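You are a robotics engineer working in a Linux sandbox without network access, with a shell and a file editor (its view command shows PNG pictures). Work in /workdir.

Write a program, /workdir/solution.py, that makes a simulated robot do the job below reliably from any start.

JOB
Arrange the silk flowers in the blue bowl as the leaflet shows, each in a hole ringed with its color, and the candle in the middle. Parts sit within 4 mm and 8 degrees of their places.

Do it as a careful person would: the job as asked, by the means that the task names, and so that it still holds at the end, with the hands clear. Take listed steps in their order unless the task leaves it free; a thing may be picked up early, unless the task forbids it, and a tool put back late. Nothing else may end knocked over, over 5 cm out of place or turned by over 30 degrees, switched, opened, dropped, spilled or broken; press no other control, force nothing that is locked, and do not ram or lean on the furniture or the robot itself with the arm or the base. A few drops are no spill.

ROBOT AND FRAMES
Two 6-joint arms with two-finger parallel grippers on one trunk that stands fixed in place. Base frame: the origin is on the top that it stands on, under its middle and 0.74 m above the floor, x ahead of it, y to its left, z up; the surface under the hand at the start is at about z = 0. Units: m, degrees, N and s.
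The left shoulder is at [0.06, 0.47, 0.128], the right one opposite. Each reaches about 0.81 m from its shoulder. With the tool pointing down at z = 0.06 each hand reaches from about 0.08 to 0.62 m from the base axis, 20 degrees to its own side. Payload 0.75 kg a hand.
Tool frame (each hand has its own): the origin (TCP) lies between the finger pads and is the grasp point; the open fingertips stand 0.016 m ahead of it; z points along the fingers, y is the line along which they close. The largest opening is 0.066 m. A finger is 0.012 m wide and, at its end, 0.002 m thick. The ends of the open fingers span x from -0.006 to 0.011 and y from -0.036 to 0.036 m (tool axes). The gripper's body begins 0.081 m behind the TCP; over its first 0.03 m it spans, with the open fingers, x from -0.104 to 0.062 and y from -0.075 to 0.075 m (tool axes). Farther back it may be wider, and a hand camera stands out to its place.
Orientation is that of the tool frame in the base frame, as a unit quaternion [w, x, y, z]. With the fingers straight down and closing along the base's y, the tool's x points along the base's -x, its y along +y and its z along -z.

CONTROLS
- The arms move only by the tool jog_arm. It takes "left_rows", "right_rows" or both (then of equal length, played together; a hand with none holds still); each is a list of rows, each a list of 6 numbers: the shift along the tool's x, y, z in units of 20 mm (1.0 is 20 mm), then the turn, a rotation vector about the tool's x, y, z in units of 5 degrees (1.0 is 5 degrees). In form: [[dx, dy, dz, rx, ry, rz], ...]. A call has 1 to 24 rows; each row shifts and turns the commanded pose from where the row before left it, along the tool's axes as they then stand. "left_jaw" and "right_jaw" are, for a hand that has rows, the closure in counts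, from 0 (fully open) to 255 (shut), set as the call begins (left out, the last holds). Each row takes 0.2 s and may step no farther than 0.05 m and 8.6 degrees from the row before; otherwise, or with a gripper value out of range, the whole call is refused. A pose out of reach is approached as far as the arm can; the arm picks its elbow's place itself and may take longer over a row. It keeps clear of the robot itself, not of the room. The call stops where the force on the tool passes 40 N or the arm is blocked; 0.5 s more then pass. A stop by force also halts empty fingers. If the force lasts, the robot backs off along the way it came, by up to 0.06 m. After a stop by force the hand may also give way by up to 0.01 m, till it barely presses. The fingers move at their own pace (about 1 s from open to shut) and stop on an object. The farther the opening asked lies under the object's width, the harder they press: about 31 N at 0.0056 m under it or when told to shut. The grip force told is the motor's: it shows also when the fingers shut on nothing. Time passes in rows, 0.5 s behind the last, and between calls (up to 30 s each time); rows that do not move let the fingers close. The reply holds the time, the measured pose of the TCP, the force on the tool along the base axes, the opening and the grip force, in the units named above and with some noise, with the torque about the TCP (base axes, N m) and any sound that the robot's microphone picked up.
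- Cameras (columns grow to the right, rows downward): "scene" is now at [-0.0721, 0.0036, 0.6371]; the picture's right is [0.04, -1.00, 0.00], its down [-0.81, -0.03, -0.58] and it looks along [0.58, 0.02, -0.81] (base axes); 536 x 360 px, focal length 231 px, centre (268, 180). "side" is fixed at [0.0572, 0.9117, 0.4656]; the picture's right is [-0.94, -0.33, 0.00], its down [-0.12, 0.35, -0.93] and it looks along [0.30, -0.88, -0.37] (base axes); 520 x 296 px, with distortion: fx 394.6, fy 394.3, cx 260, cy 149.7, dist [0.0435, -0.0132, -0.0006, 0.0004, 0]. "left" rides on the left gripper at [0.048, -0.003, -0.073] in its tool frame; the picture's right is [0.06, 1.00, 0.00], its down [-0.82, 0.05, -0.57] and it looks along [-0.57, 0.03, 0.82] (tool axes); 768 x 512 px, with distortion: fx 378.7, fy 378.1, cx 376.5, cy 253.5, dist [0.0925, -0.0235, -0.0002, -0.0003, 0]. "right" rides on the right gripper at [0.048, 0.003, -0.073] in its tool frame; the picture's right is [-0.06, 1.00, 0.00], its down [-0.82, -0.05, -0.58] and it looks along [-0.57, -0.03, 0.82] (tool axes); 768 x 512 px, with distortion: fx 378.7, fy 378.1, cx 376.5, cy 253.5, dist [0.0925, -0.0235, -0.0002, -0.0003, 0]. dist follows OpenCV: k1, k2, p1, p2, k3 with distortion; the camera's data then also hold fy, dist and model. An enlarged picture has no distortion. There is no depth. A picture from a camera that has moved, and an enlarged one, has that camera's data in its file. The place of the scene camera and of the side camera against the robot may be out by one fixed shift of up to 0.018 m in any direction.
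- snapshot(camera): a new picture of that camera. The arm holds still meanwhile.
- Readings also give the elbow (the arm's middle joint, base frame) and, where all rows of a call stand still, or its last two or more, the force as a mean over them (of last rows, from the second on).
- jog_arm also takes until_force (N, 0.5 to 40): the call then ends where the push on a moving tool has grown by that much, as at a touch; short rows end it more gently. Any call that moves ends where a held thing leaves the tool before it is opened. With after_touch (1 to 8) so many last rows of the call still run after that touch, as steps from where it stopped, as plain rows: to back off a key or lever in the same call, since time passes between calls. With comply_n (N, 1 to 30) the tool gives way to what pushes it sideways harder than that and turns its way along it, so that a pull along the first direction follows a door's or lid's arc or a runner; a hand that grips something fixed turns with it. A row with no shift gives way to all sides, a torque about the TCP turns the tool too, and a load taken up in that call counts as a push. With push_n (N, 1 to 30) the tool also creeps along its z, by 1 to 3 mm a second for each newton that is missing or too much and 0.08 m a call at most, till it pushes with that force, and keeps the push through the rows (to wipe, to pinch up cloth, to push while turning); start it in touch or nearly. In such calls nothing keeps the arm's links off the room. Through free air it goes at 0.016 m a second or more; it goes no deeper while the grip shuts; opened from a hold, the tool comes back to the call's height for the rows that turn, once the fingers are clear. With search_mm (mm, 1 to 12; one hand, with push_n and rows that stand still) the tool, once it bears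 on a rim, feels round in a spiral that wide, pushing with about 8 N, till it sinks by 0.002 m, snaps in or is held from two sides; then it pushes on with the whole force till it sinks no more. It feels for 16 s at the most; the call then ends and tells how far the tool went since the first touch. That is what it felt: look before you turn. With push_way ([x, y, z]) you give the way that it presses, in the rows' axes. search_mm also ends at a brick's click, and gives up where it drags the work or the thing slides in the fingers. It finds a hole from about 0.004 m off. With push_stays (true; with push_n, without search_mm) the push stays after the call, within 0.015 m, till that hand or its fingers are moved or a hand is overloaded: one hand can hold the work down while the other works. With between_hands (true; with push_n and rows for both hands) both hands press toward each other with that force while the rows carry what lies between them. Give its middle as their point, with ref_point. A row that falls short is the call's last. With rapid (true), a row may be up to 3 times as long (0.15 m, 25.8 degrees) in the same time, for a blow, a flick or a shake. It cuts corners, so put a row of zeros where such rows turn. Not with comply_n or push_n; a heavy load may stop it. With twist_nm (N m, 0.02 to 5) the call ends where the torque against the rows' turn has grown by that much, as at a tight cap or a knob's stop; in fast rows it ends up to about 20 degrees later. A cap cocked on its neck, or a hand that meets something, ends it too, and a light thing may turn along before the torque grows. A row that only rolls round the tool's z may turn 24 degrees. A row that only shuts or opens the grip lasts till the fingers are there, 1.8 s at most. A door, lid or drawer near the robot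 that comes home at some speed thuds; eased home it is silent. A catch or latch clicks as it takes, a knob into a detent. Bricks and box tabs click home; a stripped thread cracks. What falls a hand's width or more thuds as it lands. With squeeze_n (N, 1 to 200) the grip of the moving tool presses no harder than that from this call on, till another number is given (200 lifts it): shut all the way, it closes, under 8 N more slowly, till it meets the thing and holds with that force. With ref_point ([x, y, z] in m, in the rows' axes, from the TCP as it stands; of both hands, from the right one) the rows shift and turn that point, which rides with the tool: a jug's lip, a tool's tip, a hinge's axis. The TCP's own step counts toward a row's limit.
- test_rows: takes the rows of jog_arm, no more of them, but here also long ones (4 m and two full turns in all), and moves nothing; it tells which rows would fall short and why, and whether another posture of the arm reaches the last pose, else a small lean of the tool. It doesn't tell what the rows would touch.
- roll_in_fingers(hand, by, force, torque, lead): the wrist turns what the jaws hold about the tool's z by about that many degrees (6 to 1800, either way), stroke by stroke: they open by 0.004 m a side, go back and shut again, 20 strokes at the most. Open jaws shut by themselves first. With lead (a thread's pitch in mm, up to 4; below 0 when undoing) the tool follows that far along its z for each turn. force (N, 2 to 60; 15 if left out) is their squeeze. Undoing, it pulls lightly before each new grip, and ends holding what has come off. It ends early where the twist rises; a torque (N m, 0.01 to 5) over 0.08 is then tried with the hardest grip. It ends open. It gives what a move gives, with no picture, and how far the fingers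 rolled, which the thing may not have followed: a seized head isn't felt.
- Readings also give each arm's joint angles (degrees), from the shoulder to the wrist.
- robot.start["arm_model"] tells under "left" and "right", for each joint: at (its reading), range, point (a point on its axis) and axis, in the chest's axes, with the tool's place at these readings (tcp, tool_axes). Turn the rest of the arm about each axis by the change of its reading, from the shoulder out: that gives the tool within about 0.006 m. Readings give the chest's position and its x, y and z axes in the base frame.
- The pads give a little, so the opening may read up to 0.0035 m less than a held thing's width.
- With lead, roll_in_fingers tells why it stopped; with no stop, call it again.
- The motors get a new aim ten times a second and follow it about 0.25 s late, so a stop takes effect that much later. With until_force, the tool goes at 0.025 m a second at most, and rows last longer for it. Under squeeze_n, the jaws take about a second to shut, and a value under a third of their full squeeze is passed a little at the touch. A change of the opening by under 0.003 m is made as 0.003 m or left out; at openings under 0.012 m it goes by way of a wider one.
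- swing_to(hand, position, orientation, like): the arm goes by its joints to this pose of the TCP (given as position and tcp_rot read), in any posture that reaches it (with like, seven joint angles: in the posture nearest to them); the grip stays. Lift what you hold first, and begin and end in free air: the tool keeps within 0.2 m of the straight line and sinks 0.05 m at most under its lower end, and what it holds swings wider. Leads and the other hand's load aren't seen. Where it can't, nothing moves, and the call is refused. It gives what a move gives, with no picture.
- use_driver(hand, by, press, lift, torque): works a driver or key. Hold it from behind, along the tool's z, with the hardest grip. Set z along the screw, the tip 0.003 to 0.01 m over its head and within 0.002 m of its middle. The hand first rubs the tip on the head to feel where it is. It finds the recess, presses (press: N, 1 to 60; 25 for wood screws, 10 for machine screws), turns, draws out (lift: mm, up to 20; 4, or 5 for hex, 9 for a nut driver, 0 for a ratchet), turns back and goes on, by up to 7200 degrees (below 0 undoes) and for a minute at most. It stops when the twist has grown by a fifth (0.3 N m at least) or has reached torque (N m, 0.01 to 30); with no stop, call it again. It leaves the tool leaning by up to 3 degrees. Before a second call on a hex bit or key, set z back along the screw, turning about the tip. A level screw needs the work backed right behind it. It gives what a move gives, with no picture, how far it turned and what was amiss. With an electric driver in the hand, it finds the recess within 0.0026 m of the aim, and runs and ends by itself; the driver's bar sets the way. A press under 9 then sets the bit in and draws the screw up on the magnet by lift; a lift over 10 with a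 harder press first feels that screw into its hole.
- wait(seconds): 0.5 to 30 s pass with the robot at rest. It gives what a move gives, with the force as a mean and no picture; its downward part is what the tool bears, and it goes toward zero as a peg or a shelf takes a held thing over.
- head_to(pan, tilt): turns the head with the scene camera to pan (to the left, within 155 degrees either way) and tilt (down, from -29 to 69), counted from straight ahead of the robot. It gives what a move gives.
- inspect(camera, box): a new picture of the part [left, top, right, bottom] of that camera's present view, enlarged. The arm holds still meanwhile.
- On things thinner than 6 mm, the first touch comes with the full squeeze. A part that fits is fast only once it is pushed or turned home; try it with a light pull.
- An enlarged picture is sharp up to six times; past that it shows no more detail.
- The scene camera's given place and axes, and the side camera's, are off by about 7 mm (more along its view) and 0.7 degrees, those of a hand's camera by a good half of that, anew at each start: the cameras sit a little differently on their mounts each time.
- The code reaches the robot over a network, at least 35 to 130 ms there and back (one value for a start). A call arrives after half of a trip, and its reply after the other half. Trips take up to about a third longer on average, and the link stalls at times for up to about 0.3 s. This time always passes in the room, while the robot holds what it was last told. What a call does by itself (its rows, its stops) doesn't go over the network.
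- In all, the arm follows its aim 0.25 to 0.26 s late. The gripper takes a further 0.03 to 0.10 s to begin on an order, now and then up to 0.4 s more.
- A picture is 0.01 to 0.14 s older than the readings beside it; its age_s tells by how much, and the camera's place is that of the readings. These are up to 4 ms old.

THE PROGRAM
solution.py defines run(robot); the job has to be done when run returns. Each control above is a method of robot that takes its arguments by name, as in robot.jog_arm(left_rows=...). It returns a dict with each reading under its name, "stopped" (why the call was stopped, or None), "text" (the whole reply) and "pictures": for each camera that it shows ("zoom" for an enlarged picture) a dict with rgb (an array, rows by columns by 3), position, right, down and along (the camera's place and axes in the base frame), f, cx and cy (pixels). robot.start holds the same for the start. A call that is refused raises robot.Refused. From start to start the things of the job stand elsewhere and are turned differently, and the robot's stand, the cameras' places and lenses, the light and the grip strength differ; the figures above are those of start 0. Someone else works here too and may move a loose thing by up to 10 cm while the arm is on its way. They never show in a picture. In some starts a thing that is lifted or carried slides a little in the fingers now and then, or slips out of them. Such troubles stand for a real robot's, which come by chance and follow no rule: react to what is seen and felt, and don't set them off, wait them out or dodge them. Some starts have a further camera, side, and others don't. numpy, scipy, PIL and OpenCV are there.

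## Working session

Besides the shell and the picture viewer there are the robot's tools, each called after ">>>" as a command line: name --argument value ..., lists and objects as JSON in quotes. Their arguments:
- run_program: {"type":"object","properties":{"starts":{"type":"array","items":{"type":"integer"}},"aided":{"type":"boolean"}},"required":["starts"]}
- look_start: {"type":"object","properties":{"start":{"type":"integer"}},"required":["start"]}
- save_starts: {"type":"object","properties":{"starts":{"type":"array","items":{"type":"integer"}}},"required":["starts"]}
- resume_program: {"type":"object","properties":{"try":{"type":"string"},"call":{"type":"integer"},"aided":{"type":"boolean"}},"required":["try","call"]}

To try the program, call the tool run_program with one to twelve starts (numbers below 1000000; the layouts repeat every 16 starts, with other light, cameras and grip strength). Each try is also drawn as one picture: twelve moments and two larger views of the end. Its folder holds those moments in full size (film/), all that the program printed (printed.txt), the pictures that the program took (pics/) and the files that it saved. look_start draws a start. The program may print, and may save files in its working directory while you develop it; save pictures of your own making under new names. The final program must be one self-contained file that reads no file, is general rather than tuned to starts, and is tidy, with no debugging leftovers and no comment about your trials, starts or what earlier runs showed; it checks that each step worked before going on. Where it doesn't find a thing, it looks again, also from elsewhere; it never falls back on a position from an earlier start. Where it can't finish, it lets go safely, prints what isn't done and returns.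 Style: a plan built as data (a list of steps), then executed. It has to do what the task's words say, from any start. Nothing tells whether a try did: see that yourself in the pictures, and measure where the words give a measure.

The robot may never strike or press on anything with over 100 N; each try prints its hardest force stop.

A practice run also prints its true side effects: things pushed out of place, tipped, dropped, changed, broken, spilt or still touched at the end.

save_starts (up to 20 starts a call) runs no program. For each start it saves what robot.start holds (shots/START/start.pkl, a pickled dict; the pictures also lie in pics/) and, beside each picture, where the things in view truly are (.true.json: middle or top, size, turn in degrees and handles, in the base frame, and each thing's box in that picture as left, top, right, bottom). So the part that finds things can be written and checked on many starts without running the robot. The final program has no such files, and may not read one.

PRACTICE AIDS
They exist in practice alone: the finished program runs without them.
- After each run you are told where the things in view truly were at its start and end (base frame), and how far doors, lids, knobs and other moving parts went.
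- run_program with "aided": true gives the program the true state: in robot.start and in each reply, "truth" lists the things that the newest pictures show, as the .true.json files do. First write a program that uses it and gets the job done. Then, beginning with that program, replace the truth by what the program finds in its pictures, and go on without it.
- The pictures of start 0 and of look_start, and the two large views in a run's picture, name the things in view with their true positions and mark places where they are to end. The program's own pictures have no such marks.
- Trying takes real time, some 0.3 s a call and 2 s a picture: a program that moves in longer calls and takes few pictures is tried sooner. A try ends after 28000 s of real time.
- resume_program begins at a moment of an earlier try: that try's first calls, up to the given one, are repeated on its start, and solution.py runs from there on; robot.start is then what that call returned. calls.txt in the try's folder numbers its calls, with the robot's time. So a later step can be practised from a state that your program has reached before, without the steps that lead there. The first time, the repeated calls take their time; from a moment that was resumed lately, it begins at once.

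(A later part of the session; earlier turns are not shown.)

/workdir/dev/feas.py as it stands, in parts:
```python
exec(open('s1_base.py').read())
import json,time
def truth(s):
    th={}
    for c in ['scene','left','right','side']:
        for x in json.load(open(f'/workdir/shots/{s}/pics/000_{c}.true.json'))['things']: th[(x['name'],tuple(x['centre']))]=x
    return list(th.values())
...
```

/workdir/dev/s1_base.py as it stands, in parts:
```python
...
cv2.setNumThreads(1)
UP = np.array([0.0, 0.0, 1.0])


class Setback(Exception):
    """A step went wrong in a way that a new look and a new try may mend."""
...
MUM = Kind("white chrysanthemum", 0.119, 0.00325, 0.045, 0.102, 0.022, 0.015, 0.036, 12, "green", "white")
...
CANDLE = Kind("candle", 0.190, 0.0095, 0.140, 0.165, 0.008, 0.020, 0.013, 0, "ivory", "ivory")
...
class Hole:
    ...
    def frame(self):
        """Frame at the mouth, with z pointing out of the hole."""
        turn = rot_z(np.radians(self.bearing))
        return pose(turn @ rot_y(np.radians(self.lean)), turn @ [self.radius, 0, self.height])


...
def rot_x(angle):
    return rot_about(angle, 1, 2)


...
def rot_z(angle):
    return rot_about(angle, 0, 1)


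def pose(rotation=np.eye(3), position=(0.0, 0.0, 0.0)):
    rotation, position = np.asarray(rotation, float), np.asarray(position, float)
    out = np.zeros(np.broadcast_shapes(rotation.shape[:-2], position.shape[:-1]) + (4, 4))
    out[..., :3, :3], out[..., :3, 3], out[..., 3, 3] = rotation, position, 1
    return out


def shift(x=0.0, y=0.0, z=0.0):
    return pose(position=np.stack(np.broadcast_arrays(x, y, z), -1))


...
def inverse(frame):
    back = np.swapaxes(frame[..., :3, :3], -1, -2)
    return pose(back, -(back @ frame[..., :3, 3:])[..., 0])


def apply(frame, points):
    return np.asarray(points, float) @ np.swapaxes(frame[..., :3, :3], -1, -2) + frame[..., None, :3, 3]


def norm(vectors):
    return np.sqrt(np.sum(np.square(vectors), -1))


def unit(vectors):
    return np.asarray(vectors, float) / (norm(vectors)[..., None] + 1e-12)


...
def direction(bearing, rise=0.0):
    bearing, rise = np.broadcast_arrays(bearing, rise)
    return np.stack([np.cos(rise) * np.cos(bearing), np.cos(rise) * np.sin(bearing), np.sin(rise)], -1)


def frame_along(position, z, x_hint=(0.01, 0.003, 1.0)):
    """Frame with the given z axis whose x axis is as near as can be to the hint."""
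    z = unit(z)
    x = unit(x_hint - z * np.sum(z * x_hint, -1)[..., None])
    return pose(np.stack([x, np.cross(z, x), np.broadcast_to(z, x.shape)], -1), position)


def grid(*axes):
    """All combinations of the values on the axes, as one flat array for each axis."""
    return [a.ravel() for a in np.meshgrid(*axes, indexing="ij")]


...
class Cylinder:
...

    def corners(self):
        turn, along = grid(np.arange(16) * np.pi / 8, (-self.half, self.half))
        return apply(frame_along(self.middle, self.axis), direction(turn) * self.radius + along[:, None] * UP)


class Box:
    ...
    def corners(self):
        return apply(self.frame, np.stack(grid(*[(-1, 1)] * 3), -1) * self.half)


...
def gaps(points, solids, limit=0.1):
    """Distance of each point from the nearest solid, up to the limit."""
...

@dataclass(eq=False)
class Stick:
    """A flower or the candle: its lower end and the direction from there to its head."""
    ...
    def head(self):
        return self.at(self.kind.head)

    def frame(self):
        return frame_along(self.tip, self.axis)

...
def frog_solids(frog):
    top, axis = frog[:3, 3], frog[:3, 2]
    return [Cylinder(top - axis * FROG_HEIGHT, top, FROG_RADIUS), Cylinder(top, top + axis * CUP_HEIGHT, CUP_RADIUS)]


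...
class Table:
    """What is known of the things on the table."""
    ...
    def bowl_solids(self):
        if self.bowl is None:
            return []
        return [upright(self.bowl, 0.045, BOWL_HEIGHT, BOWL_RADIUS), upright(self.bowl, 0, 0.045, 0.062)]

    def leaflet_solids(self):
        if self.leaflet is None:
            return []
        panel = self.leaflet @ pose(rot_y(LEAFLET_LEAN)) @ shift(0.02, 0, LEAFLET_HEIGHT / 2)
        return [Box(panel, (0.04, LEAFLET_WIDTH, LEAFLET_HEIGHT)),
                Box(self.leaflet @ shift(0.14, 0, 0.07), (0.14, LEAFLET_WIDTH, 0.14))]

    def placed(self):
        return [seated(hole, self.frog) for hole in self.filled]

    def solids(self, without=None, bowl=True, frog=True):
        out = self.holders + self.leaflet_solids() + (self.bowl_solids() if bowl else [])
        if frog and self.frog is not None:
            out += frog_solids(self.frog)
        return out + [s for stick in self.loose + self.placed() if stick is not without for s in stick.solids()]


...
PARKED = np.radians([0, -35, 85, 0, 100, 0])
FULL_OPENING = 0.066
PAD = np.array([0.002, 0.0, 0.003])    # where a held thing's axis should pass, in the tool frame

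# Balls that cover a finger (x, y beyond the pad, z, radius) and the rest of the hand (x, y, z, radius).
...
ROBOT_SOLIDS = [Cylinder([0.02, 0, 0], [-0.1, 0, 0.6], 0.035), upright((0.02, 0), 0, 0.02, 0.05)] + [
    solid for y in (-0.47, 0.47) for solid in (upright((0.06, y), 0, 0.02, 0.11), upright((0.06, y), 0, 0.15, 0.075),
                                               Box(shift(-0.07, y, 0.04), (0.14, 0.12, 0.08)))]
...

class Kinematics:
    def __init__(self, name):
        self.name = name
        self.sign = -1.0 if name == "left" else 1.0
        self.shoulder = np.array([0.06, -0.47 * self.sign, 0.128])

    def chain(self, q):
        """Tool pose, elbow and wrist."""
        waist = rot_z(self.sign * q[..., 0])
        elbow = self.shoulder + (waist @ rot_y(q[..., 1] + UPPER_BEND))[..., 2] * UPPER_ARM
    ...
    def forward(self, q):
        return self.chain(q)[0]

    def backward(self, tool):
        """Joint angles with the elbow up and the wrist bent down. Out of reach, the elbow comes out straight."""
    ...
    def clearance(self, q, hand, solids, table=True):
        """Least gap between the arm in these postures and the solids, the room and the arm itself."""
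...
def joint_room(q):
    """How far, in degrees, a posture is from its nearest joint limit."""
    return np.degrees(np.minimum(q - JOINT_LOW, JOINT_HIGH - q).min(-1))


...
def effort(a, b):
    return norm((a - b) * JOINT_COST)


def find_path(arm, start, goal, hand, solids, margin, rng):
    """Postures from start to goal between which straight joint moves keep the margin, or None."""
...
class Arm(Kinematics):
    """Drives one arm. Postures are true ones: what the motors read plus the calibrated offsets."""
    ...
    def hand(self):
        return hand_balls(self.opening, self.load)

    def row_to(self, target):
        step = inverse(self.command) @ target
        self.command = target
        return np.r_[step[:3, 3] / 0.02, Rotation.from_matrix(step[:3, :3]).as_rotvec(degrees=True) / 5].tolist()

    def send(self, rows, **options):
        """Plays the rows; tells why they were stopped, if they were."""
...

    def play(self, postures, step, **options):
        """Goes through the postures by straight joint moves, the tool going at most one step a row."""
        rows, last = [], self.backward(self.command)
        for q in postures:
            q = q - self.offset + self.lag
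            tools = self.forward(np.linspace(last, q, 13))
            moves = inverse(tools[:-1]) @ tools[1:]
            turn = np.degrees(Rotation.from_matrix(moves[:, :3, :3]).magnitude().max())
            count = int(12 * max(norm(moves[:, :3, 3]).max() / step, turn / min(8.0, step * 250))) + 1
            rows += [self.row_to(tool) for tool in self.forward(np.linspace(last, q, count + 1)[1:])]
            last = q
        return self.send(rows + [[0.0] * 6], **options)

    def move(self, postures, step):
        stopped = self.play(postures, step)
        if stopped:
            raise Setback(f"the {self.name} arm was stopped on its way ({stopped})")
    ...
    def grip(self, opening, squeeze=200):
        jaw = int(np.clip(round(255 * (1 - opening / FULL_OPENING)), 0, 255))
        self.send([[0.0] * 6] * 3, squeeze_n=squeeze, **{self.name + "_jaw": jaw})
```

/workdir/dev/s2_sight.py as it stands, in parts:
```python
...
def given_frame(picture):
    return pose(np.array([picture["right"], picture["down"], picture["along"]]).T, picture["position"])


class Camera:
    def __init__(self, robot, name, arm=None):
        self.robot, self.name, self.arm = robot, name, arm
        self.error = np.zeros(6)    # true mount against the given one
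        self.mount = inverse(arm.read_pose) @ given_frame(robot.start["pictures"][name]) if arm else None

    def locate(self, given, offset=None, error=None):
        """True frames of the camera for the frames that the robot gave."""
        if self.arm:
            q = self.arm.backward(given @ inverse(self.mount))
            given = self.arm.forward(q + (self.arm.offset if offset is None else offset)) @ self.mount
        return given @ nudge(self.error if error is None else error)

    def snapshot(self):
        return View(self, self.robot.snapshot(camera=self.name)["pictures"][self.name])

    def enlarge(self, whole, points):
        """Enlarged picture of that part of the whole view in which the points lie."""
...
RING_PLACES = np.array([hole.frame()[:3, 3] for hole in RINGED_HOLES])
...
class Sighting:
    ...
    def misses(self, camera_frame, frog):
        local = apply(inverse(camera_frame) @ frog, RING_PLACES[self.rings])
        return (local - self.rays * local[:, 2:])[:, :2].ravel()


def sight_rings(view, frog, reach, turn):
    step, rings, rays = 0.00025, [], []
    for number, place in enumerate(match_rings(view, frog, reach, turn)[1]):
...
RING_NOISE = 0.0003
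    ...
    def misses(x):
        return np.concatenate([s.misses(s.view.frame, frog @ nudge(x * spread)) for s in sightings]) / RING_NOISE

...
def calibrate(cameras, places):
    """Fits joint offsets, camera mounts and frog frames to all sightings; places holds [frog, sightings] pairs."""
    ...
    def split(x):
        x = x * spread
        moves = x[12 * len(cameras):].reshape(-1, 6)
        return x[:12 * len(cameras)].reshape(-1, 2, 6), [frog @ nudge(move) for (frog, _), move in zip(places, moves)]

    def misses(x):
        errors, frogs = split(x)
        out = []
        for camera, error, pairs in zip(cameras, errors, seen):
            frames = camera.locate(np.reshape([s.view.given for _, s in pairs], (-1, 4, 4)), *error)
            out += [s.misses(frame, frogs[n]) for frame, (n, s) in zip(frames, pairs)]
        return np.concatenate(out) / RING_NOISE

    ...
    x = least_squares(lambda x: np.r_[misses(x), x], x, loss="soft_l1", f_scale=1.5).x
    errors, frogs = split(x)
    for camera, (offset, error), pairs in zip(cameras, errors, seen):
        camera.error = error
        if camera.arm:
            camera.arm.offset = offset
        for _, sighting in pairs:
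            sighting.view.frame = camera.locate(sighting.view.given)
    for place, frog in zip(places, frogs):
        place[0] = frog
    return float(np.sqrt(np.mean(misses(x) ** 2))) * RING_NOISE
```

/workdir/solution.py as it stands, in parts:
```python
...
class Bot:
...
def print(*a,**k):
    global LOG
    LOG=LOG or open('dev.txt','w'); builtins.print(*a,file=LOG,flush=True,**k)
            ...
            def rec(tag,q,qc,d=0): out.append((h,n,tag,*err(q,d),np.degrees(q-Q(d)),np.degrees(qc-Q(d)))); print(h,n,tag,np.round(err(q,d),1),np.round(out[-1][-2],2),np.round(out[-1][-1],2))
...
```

```bash
cd /workdir/dev; python3 - <<'E'
import re
s=open('s1_base.py').read()
s=s.replace('''    def corners(self):
        turn, along = grid(np.arange(16) * np.pi / 8, (-self.half, self.half))
        return apply(frame_along(self.middle, self.axis), direction(turn) * self.radius + along[:, None] * UP)
''','''    def span(self, eye, rays):
        """Distances along the unit rays at which they go in and come out."""
        start = eye - self.middle
        along, way = start @ self.axis, rays @ self.axis + 1e-9
        a, b = 1 - way * way + 1e-8, np.sum(rays * start, -1) - along * way
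        root = np.sqrt(np.maximum(b * b - a * (norm(start) ** 2 - along * along - self.radius ** 2), 0))
        cap = self.half / np.abs(way)
        return np.maximum((-b - root) / a, -along / way - cap), np.minimum((-b + root) / a, -along / way + cap)
''')
s=s.replace('''    def corners(self):
        return apply(self.frame, np.stack(grid(*[(-1, 1)] * 3), -1) * self.half)
''','''    def span(self, eye, rays):
        """Distances along the unit rays at which they go in and come out."""
        start, way = (eye - self.middle) @ self.frame[:3, :3], rays @ self.frame[:3, :3] + 1e-9
        side = self.half / np.abs(way)
        return (-start / way - side).max(-1), (-start / way + side).min(-1)
''')
s=s.replace('''@dataclass(eq=False)
class Stick:''','''def ranges(eye, rays, solids):
    """How far each unit ray gets before it meets one of the solids."""
    out = np.full(rays.shape[:-1], FAR)
    for solid in solids:
        near, far = solid.span(eye, rays)
        out = np.where((near < far) & (far > 0), np.minimum(out, near), out)
    return out


@dataclass(eq=False)
class Stick:''')
s=s.replace('''UP = np.array([0.0, 0.0, 1.0])
''','''UP = np.array([0.0, 0.0, 1.0])
FAR = 3.0
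''')
s=s.replace('''class Kinematics:
''','''def finger_solids(tool, opening):
    return [Box(tool @ shift(0.001, side * (opening + thick) / 2, (back + front) / 2), (wide, thick + 0.004, front - back))
            for side in (-1, 1) for back, front, wide, thick in
            ((0.003, 0.019, 0.024, 0.007), (-0.012, 0.003, 0.032, 0.014), (-0.07, -0.012, 0.05, 0.026))]


class Kinematics:
''')
s=s.replace('''            rows += [self.row_to(tool) for tool in self.forward(np.linspace(last, q, count + 1)[1:])]
            last = q
        return self.send(rows + [[0.0] * 6], **options)

    def move(self, postures, step):
        stopped = self.play(postures, step)
''','''            rows += [self.row_to(tool) for tool in self.forward(np.linspace(last, q, count + 1)[1:])] + [STILL] * rests
            last = q
        return self.send(rows + [STILL], **options)

    def move(self, postures, step, rests=0):
        stopped = self.play(postures, step, rests)
''')
s=s.replace("def play(self, postures, step, **options):","def play(self, postures, step, rests=0, **options):")
s=s.replace("self.send([[0.0] * 6] * 3,","self.send([STILL] * 3,")
s=s.replace("FULL_OPENING = 0.066\n","FULL_OPENING = 0.066\nSTILL = [0.0] * 6\n")
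open('s1_base.py','w').write(s)
s=open('s2_sight.py').read()
s=s.replace('''    errors, frogs = split(x)
    for camera, (offset, error), pairs in zip(cameras, errors, seen):''','''    errors, frogs = split(x)
    for camera, (offset, error), pairs in zip(cameras, errors, seen):''')
s=s.replace('''    for place, frog in zip(places, frogs):
        place[0] = frog
    return float(np.sqrt(np.mean(misses(x) ** 2))) * RING_NOISE
''','''    for place, frog in zip(places, frogs):
        place[0] = frog
''')
s=s.replace('''        return (local - self.rays * local[:, 2:])[:, :2].ravel()
''','''        return (local - self.rays * local[:, 2:])[:, :2].ravel()

    def miss(self, frog):
        return np.sqrt(np.mean(self.misses(self.view.frame, frog) ** 2))
''')
open('s2_sight.py','w').write(s)
E
cat > s4_cell.py <<'E'


# ---------------------------------------------------------------- moving about and looking

TABLE_LOW, TABLE_HIGH = np.array([0.0, -0.64]), np.array([0.74, 0.68])
HEAD_TILT = 58
ABOVE_FINGERS = np.radians(17)    # a hand camera looks at things this far above its picture's middle


class Cell:
    """The robot at its table. One arm works at a time while the other is parked."""

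    def __init__(self, robot):
        self.robot, self.table, self.rng = robot, Table(), np.random.default_rng(0)
        self.arms = [Arm(robot, "left"), Arm(robot, "right")]
        self.cameras = {arm: Camera(robot, arm.name, arm) for arm in self.arms}
        self.head = Camera(robot, "scene")
        self.overview = None

    def other(self, arm):
        return self.arms[arm is self.arms[0]]

    def obstacles(self, arm, **left_out):
        return self.table.solids(**left_out) + ROBOT_SOLIDS + self.other(arm).solids(PARKED)

    def get_ready(self):
        for arm in self.arms:
            arm.grip(FULL_OPENING)
            arm.move([PARKED], 0.045)
        self.robot.head_to(pan=0, tilt=HEAD_TILT)
        self.overview = self.head.snapshot()

    def park(self, arm):
        if effort(arm.q, PARKED) > 0.15:
            self.follow_path(arm, PARKED)

    def travel(self, arm, goal):
        self.park(self.other(arm))
        self.follow_path(arm, goal)

    def follow_path(self, arm, goal):
        for margin in (0.035, 0.02, 0.01):
            path = find_path(arm, arm.q, goal, arm.hand(), self.obstacles(arm), margin, self.rng)
            if path:
                return arm.move(path, 0.045, rests=1)
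        raise Setback(f"the {arm.name} arm has no free way")

    def viewpoints(self, arm, aims, points, distances, rises, count=2500):
        """Postures in which the arm's camera faces one of the aims; the camera's places; which points it sees."""
        draw, camera = self.rng.uniform, self.cameras[arm]
        back = direction(draw(0, 2 * np.pi, count), np.radians(draw(*rises, count)))
        eyes = self.rng.choice(aims, count) + back * draw(*distances, (count, 1))
        frames = frame_along(eyes, -back, (1, 0, 0)) @ pose(rot_z(draw(0, 2 * np.pi, count)) @ rot_x(-ABOVE_FINGERS))
        q = arm.backward(frames @ inverse(camera.mount))
        keep = np.flatnonzero(joint_room(q) > 4)[:300]
        keep = keep[arm.clearance(q[keep], arm.hand(), self.obstacles(arm)) > 0.045]
        q, eyes, local = q[keep], eyes[keep, None], apply(inverse(frames[keep]), points)
        seen = np.all(np.abs(local[..., :2]) < local[..., 2:] * camera.half_field, -1)
        seen &= ranges(np.zeros(3), unit(local), finger_solids(inverse(camera.mount), arm.opening)) == FAR
        seen &= ranges(eyes, unit(points - eyes), self.table.fixed_solids() + ROBOT_SOLIDS) > norm(local) - 0.012
        return q, eyes, seen

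    def hand_view(self, arm, q):
        self.travel(arm, q)
        return self.cameras[arm].snapshot()

    def head_view(self, points):
        return self.head.enlarge(self.overview, np.asarray(points))
E
python3 - <<'E'
s=open('/workdir/dev/s1_base.py').read()
s=s.replace('''    def solids(self, without=None, bowl=True, frog=True):
        out = self.holders + self.leaflet_solids() + (self.bowl_solids() if bowl else [])
        if frog and self.frog is not None:
            out += frog_solids(self.frog)
        return out + [s for stick in self.loose + self.placed() if stick is not without for s in stick.solids()]
''','''    def fixed_solids(self):
        return self.holders + self.leaflet_solids() + self.bowl_solids() + ([] if self.frog is None else frog_solids(self.frog))

    def solids(self, without=None):
        return self.fixed_solids() + [s for stick in self.loose + self.placed() if stick is not without for s in stick.solids()]
''')
open('/workdir/dev/s1_base.py','w').write(s)
s=open('/workdir/dev/s2_sight.py').read()
s=s.replace('''        self.mount = inverse(arm.read_pose) @ given_frame(robot.start["pictures"][name]) if arm else None
''','''        picture = robot.start["pictures"][name]
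        self.mount = inverse(arm.read_pose) @ given_frame(picture) if arm else None
        self.half_field = 0.44 * np.array(picture["rgb"].shape[1::-1]) / picture["f"]
''')
open('/workdir/dev/s2_sight.py','w').write(s)
E
cat > col1.py <<'E'

import pickle,time,builtins
LOG=open('dev.txt','w')
def say(*a): builtins.print(*a,file=LOG,flush=True)
def box_points(c,h): return np.asarray(c)+np.stack(grid(*[(-1,1)]*3),-1)*h
def run(robot):
    np.set_printoptions(precision=3,suppress=True,linewidth=170)
    c=Cell(robot); tb=c.table; rec=[]; truth={}
    snap=robot.snapshot
    def keep(v,tag): rec.append(dict(tag=tag,cam=v.camera.name,rgb=cv2.imencode('.png',v.rgb)[1],given=v.given,focal=v.focal,centre=v.centre,bend=v.bend,q=[a.backward(a.read_pose) for a in c.arms],opening=[a.opening for a in c.arms])); return v
    c.get_ready(); keep(c.overview,'overview')
    for x in robot.start['truth']+robot.snapshot(camera='scene')['truth']: truth[(x['name'],tuple(np.round(x['centre'],2)))]=x
    for t in truth.values():
        p=np.array(t['centre']); n=t['name']
        if 'bowl' in n: tb.bowl=p[:2]
        elif 'frog' in n: tb.frog=pose(rot_z(np.radians(t['yaw'])),[*p[:2],0.03])
        elif 'holder' in n: tb.holders.append(Box(pose(rot_z(np.radians(t['yaw'])),p),t['size']))
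        elif 'leaflet' in n: tb.leaflet=pose(rot_z(np.radians(t['yaw']+90)),[*p[:2],0])@shift(-0.0965)
        elif 'candle' in n: tb.loose.append(Stick(CANDLE,np.array([*p[:2],0.007]),UP))
        elif t['tilt']<70 or t['tilt']>100: tb.loose.append(Stick(MUM,np.array([*p[:2],0.007]),UP))
    xs=np.linspace(TABLE_LOW[0],TABLE_HIGH[0],3); ys=np.linspace(TABLE_LOW[1],TABLE_HIGH[1],4)
    for i in range(2):
        for j in range(3): keep(c.head_view(np.stack(grid(xs[i:i+2],ys[j:j+2],(0,0.06)),-1)),'tile')
    keep(c.head_view(box_points([*tb.bowl,0.05],0.09)),'bowlzoom')
    sg=[sight_rings(keep(c.head_view(box_points(tb.frog[:3,3],0.07)),'cal'),tb.frog,0.04,10)]
    for arm,n,dist in ((c.arms[0],7,(0.18,0.3)),(c.arms[1],6,(0.2,0.45))):
        pts=apply(tb.frog,RING_PLACES*1.2); q,eyes,seen=c.viewpoints(arm,[tb.frog[:3,3]],pts,dist,(40,88),6000); q=q[seen.all(-1)]; say(arm.name,len(q))
        if not len(q): continue
        ch=[q[effort(q,arm.q).argmin()]]
        while len(ch)<n: ch.append(q[np.min([norm(q-x) for x in ch],0).argmax()])
        while ch:
            x=ch.pop(int(np.argmin([effort(x,arm.q) for x in ch]))); t0=time.process_time()
            s=sight_rings(keep(c.hand_view(arm,x),'cal'),tb.frog,0.04,10); say(np.degrees(x).round(),len(s.rings),'lag',np.degrees(x-arm.q).round(1),round(time.process_time()-t0,1))
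            if len(s.rings)>=5: sg.append(s)
        pl=[[tb.frog,sg]]; calibrate([*c.cameras.values(),c.head],pl); tb.frog=pl[0][0]; c.overview.frame=c.head.locate(c.overview.given)
        say('miss',np.array([s.miss(tb.frog)*1000 for s in sg]),np.degrees(arm.offset),tb.frog[:3,3])
        if arm is c.arms[0]:
            pts=apply(shift(*tb.bowl,0.071),direction(np.arange(8)*np.pi/4)*0.06); q,eyes,seen=c.viewpoints(arm,[[*tb.bowl,0.07]],pts,(0.2,0.28),(60,90)); q=q[seen.all(-1)]
            for k in range(2):
                keep(c.hand_view(arm,q[effort(q,arm.q).argmin()]),'bowl'); q=q[effort(q,arm.q)>0.5]
                if not len(q): break
    pts=np.stack(grid(np.arange(0.05,0.7,0.045),np.arange(-0.58,0.62,0.045),[0.02]),-1); pts=pts[gaps(pts,tb.fixed_solids()+ROBOT_SOLIDS)>0.01]
    times=np.zeros(len(pts))
    for arm in c.arms[::-1]:
        for k in range(4):
            mine=(pts[:,1]-0.02)*arm.sign<0
            q,eyes,seen=c.viewpoints(arm,pts[mine],pts,(0.32,0.45),(60,90)); worth=(seen*0.25**times*(0.3+mine)*np.clip(0.42/norm(pts-eyes),0,1)**3).sum(-1); i=(worth/(1+0.1*effort(q,arm.q))).argmax()
            keep(c.hand_view(arm,q[i]),'survey'); times+=seen[i]*(norm(pts-eyes[i])<0.6); say('survey',arm.name,len(q),round(worth[i]),(times>0).mean().round(2),(times>1).mean().round(2))
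    for a in c.arms: c.park(a)
    for x in robot.snapshot(camera='scene')['truth']: truth[(x['name'],tuple(np.round(x['centre'],2)))]=x
    pickle.dump(dict(rec=rec,truth=list(truth.values()),offset=[a.offset for a in c.arms],error={k.name:k.error for k in [*c.cameras.values(),c.head]},frog=tb.frog),open('col.pkl','wb'))
E
cat s1_base.py s2_sight.py s4_cell.py col1.py > ../solution.py; python3 -m pyflakes ../solution.py 2>/dev/null | head
```

```text
(no output)
```

>>> run_program --starts '[12]' --aided true

```text
start 12: the program ran to its end; ended at 116 s after 69 calls; force stops 0; side effects: none; picture: runs/010_start12/film.png
truly, at the start (base frame, m): footed bowl middle [0.244, -0.073, 0.036], turned -161.0 degrees; flower frog middle [0.168, 0.201, 0.027], turned 118.0 degrees; white silk chrysanthemum middle [0.467, -0.165, 0.016], turned -143.0 degrees; red silk rose middle [0.292, -0.559, 0.013], turned 82.0 degrees; white silk chrysanthemum middle [0.461, 0.224, 0.016], turned 94.0 degrees; red silk rose middle [0.072, -0.296, 0.013], turned 1.0 degrees; white silk chrysanthemum middle [0.365, 0.09, 0.016], turned -108.0 degrees; red silk rose middle [0.461, -0.265, 0.013], turned -132.0 degrees; yellow silk tulip middle [0.432, -0.447, 0.011], turned -37.0 degrees; yellow silk tulip middle [0.389, -0.095, 0.011], turned -73.0 degrees; yellow silk tulip middle [0.669, -0.519, 0.011], turned -153.0 degrees; taper candle middle [0.38, 0.318, 0.102], turned -90.0 degrees; stem holder middle [0.37, -0.33, 0.018], turned -90.0 degrees; stem holder middle [0.26, -0.33, 0.018], turned -90.0 degrees; stem holder middle [0.38, 0.25, 0.018], turned -90.0 degrees
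truly, at the end (base frame, m): footed bowl middle [0.244, -0.073, 0.036], turned -161.0 degrees; flower frog middle [0.168, 0.201, 0.027], turned 118.0 degrees; white silk chrysanthemum middle [0.467, -0.165, 0.016], turned -143.0 degrees; red silk rose middle [0.292, -0.559, 0.013], turned 82.0 degrees; white silk chrysanthemum middle [0.461, 0.224, 0.016], turned 94.0 degrees; red silk rose middle [0.072, -0.296, 0.013], turned 1.0 degrees; white silk chrysanthemum middle [0.365, 0.09, 0.016], turned -108.0 degrees; red silk rose middle [0.461, -0.265, 0.013], turned -132.0 degrees; yellow silk tulip middle [0.432, -0.447, 0.011], turned -37.0 degrees; yellow silk tulip middle [0.389, -0.095, 0.011], turned -73.0 degrees; yellow silk tulip middle [0.669, -0.519, 0.011], turned -153.0 degrees; taper candle middle [0.38, 0.318, 0.102], turned -90.0 degrees; stem holder middle [0.26, -0.33, 0.018], turned -90.0 degrees; stem holder middle [0.37, -0.33, 0.018], turned -90.0 degrees
```

```bash
cd /workdir; cat runs/010_start12/dev.txt; cat > dev/sheet.py <<'E'
import pickle,cv2,numpy as np,sys
def sheet(ims,cols,w,path='/tmp/a.png'):
    h=int(w*2/3); ims=[cv2.resize(i,(w,h),interpolation=cv2.INTER_AREA) for i in ims]
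    while len(ims)%cols: ims.append(0*ims[0])
    cv2.imwrite(path,np.vstack([np.hstack(ims[i:i+cols]) for i in range(0,len(ims),cols)])[...,::-1])
if __name__=='__main__':
    D=pickle.load(open(sys.argv[1]+'/col.pkl','rb'))
    sheet([cv2.imdecode(r['rgb'],1) for r in D['rec'] if r['tag'] in sys.argv[2].split(',')],int(sys.argv[3]),int(sys.argv[4]))
E
python3 dev/sheet.py runs/010_start12 tile,survey,bowl 4 440
```

```text
left 162
[ 24. -18. 125.  38.  85.  61.] 4 lag [-0.2  0.7 -0.1  0.8  0.7 -0. ] 0.1
[ 77. -25. 127.  -6.  64. 156.] 8 lag [ 0.4 -0.2 -0.5  0.8  0.2  0.2] 0.1
[ 81.   7.  83.  -7. 112.  19.] 8 lag [-0.1 -0.  -1.1  0.8  0.2 -0.6] 0.1
[ 90. -12. 122. -23.  75. -64.] 9 lag [-0.1 -1.  -0.1  0.9 -0.5 -1.2] 0.1
[ 101.  -27.  120.  -26.   78. -156.] 8 lag [-0.3 -0.6 -1.4  1.  -0.2 -0.9] 0.1
[133. -14. 143. -47.  84.  20.] 7 lag [ 0.3 -0.3 -0.6  0.3 -0.3 -0.1] 0.1
[ 44.  23.  78.  15. 115. -70.] 2 lag [-0.2  0.2 -0.6  1.   0.5 -0.3] 0.1
miss [0.027 0.077 0.102 0.083 0.084 0.086] [-0.284 -0.206 -0.26   3.557  1.468 -0.202] [0.162 0.198 0.03 ]
right 140
[54. -3. 99. 51. 63. 49.] 6 lag [-0.4  0.7  0.3  1.9 -0.1 -1. ] 0.1
[ 55.  -8. 109.  51.  41. 159.] 5 lag [ 0.2 -0.9  0.1  1.1 -0.   0.5] 0.1
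[ 82.  43.  37.  -1.  75. 159.] 8 lag [ 0.  -0.3 -0.6  0.6 -0.4 -0.1] 0.1
[ 71.  28.  39.   8.  96. -50.] 7 lag [-0.6 -1.6 -0.   1.1 -0.1 -0.3] 0.1
[  84.   33.   64.   -9.   50. -160.] 8 lag [ 0.2 -0.5 -0.3  0.8  0.1 -0.4] 0.1
[100. -16. 124. -63.  36. -57.] 3 lag [-0.3 -0.7 -0.9  1.7 -0.7 -1.1] 0.1
miss [0.03  0.079 0.098 0.076 0.085 0.087 0.224 0.175 0.135 0.203 0.135] [ 0.363  0.341 -0.071 -0.977  0.159  0.565] [0.166 0.199 0.029]
survey right 241 80 0.22 0.0
survey right 226 49 0.34 0.03
survey right 234 32 0.49 0.1
survey right 232 32 0.54 0.22
survey left 227 83 0.76 0.22
survey left 229 49 0.87 0.31
survey left 229 27 0.91 0.45
survey left 232 20 0.94 0.53
```

View /tmp/a.png

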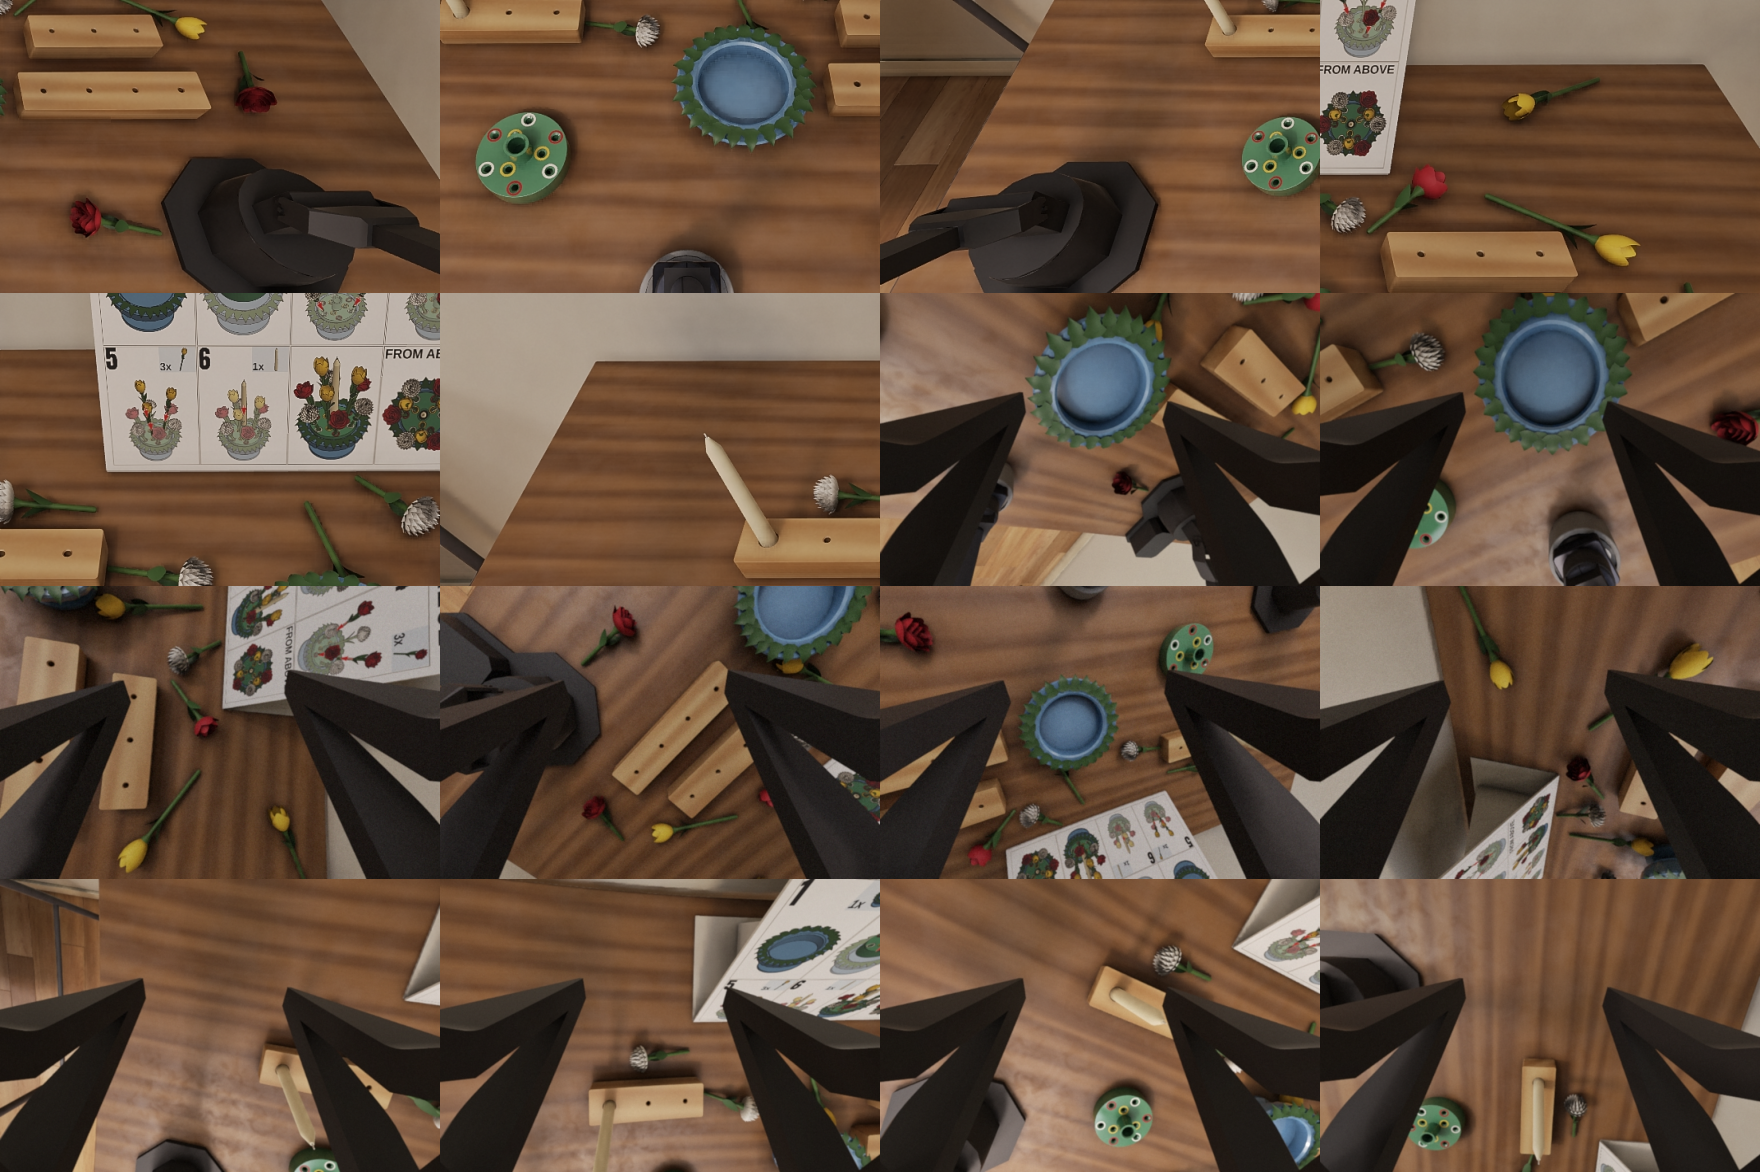

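```bash
cd /workdir/dev; python3 - <<'E'
s=open('col1.py').read()
s=s.replace("            if len(s.rings)>=5: sg.append(s)\n","            if len(s.rings)>=4: sg.append(s); pl=[[tb.frog,sg]]; calibrate([*c.cameras.values(),c.head],pl); tb.frog=pl[0][0]\n")
s=s.replace("7,(0.18,0.3))","7,(0.17,0.36))")
open('col1.py','w').write(s)
E
cat s1_base.py s2_sight.py s4_cell.py col1.py > ../solution.py
```

```text
(no output)
```

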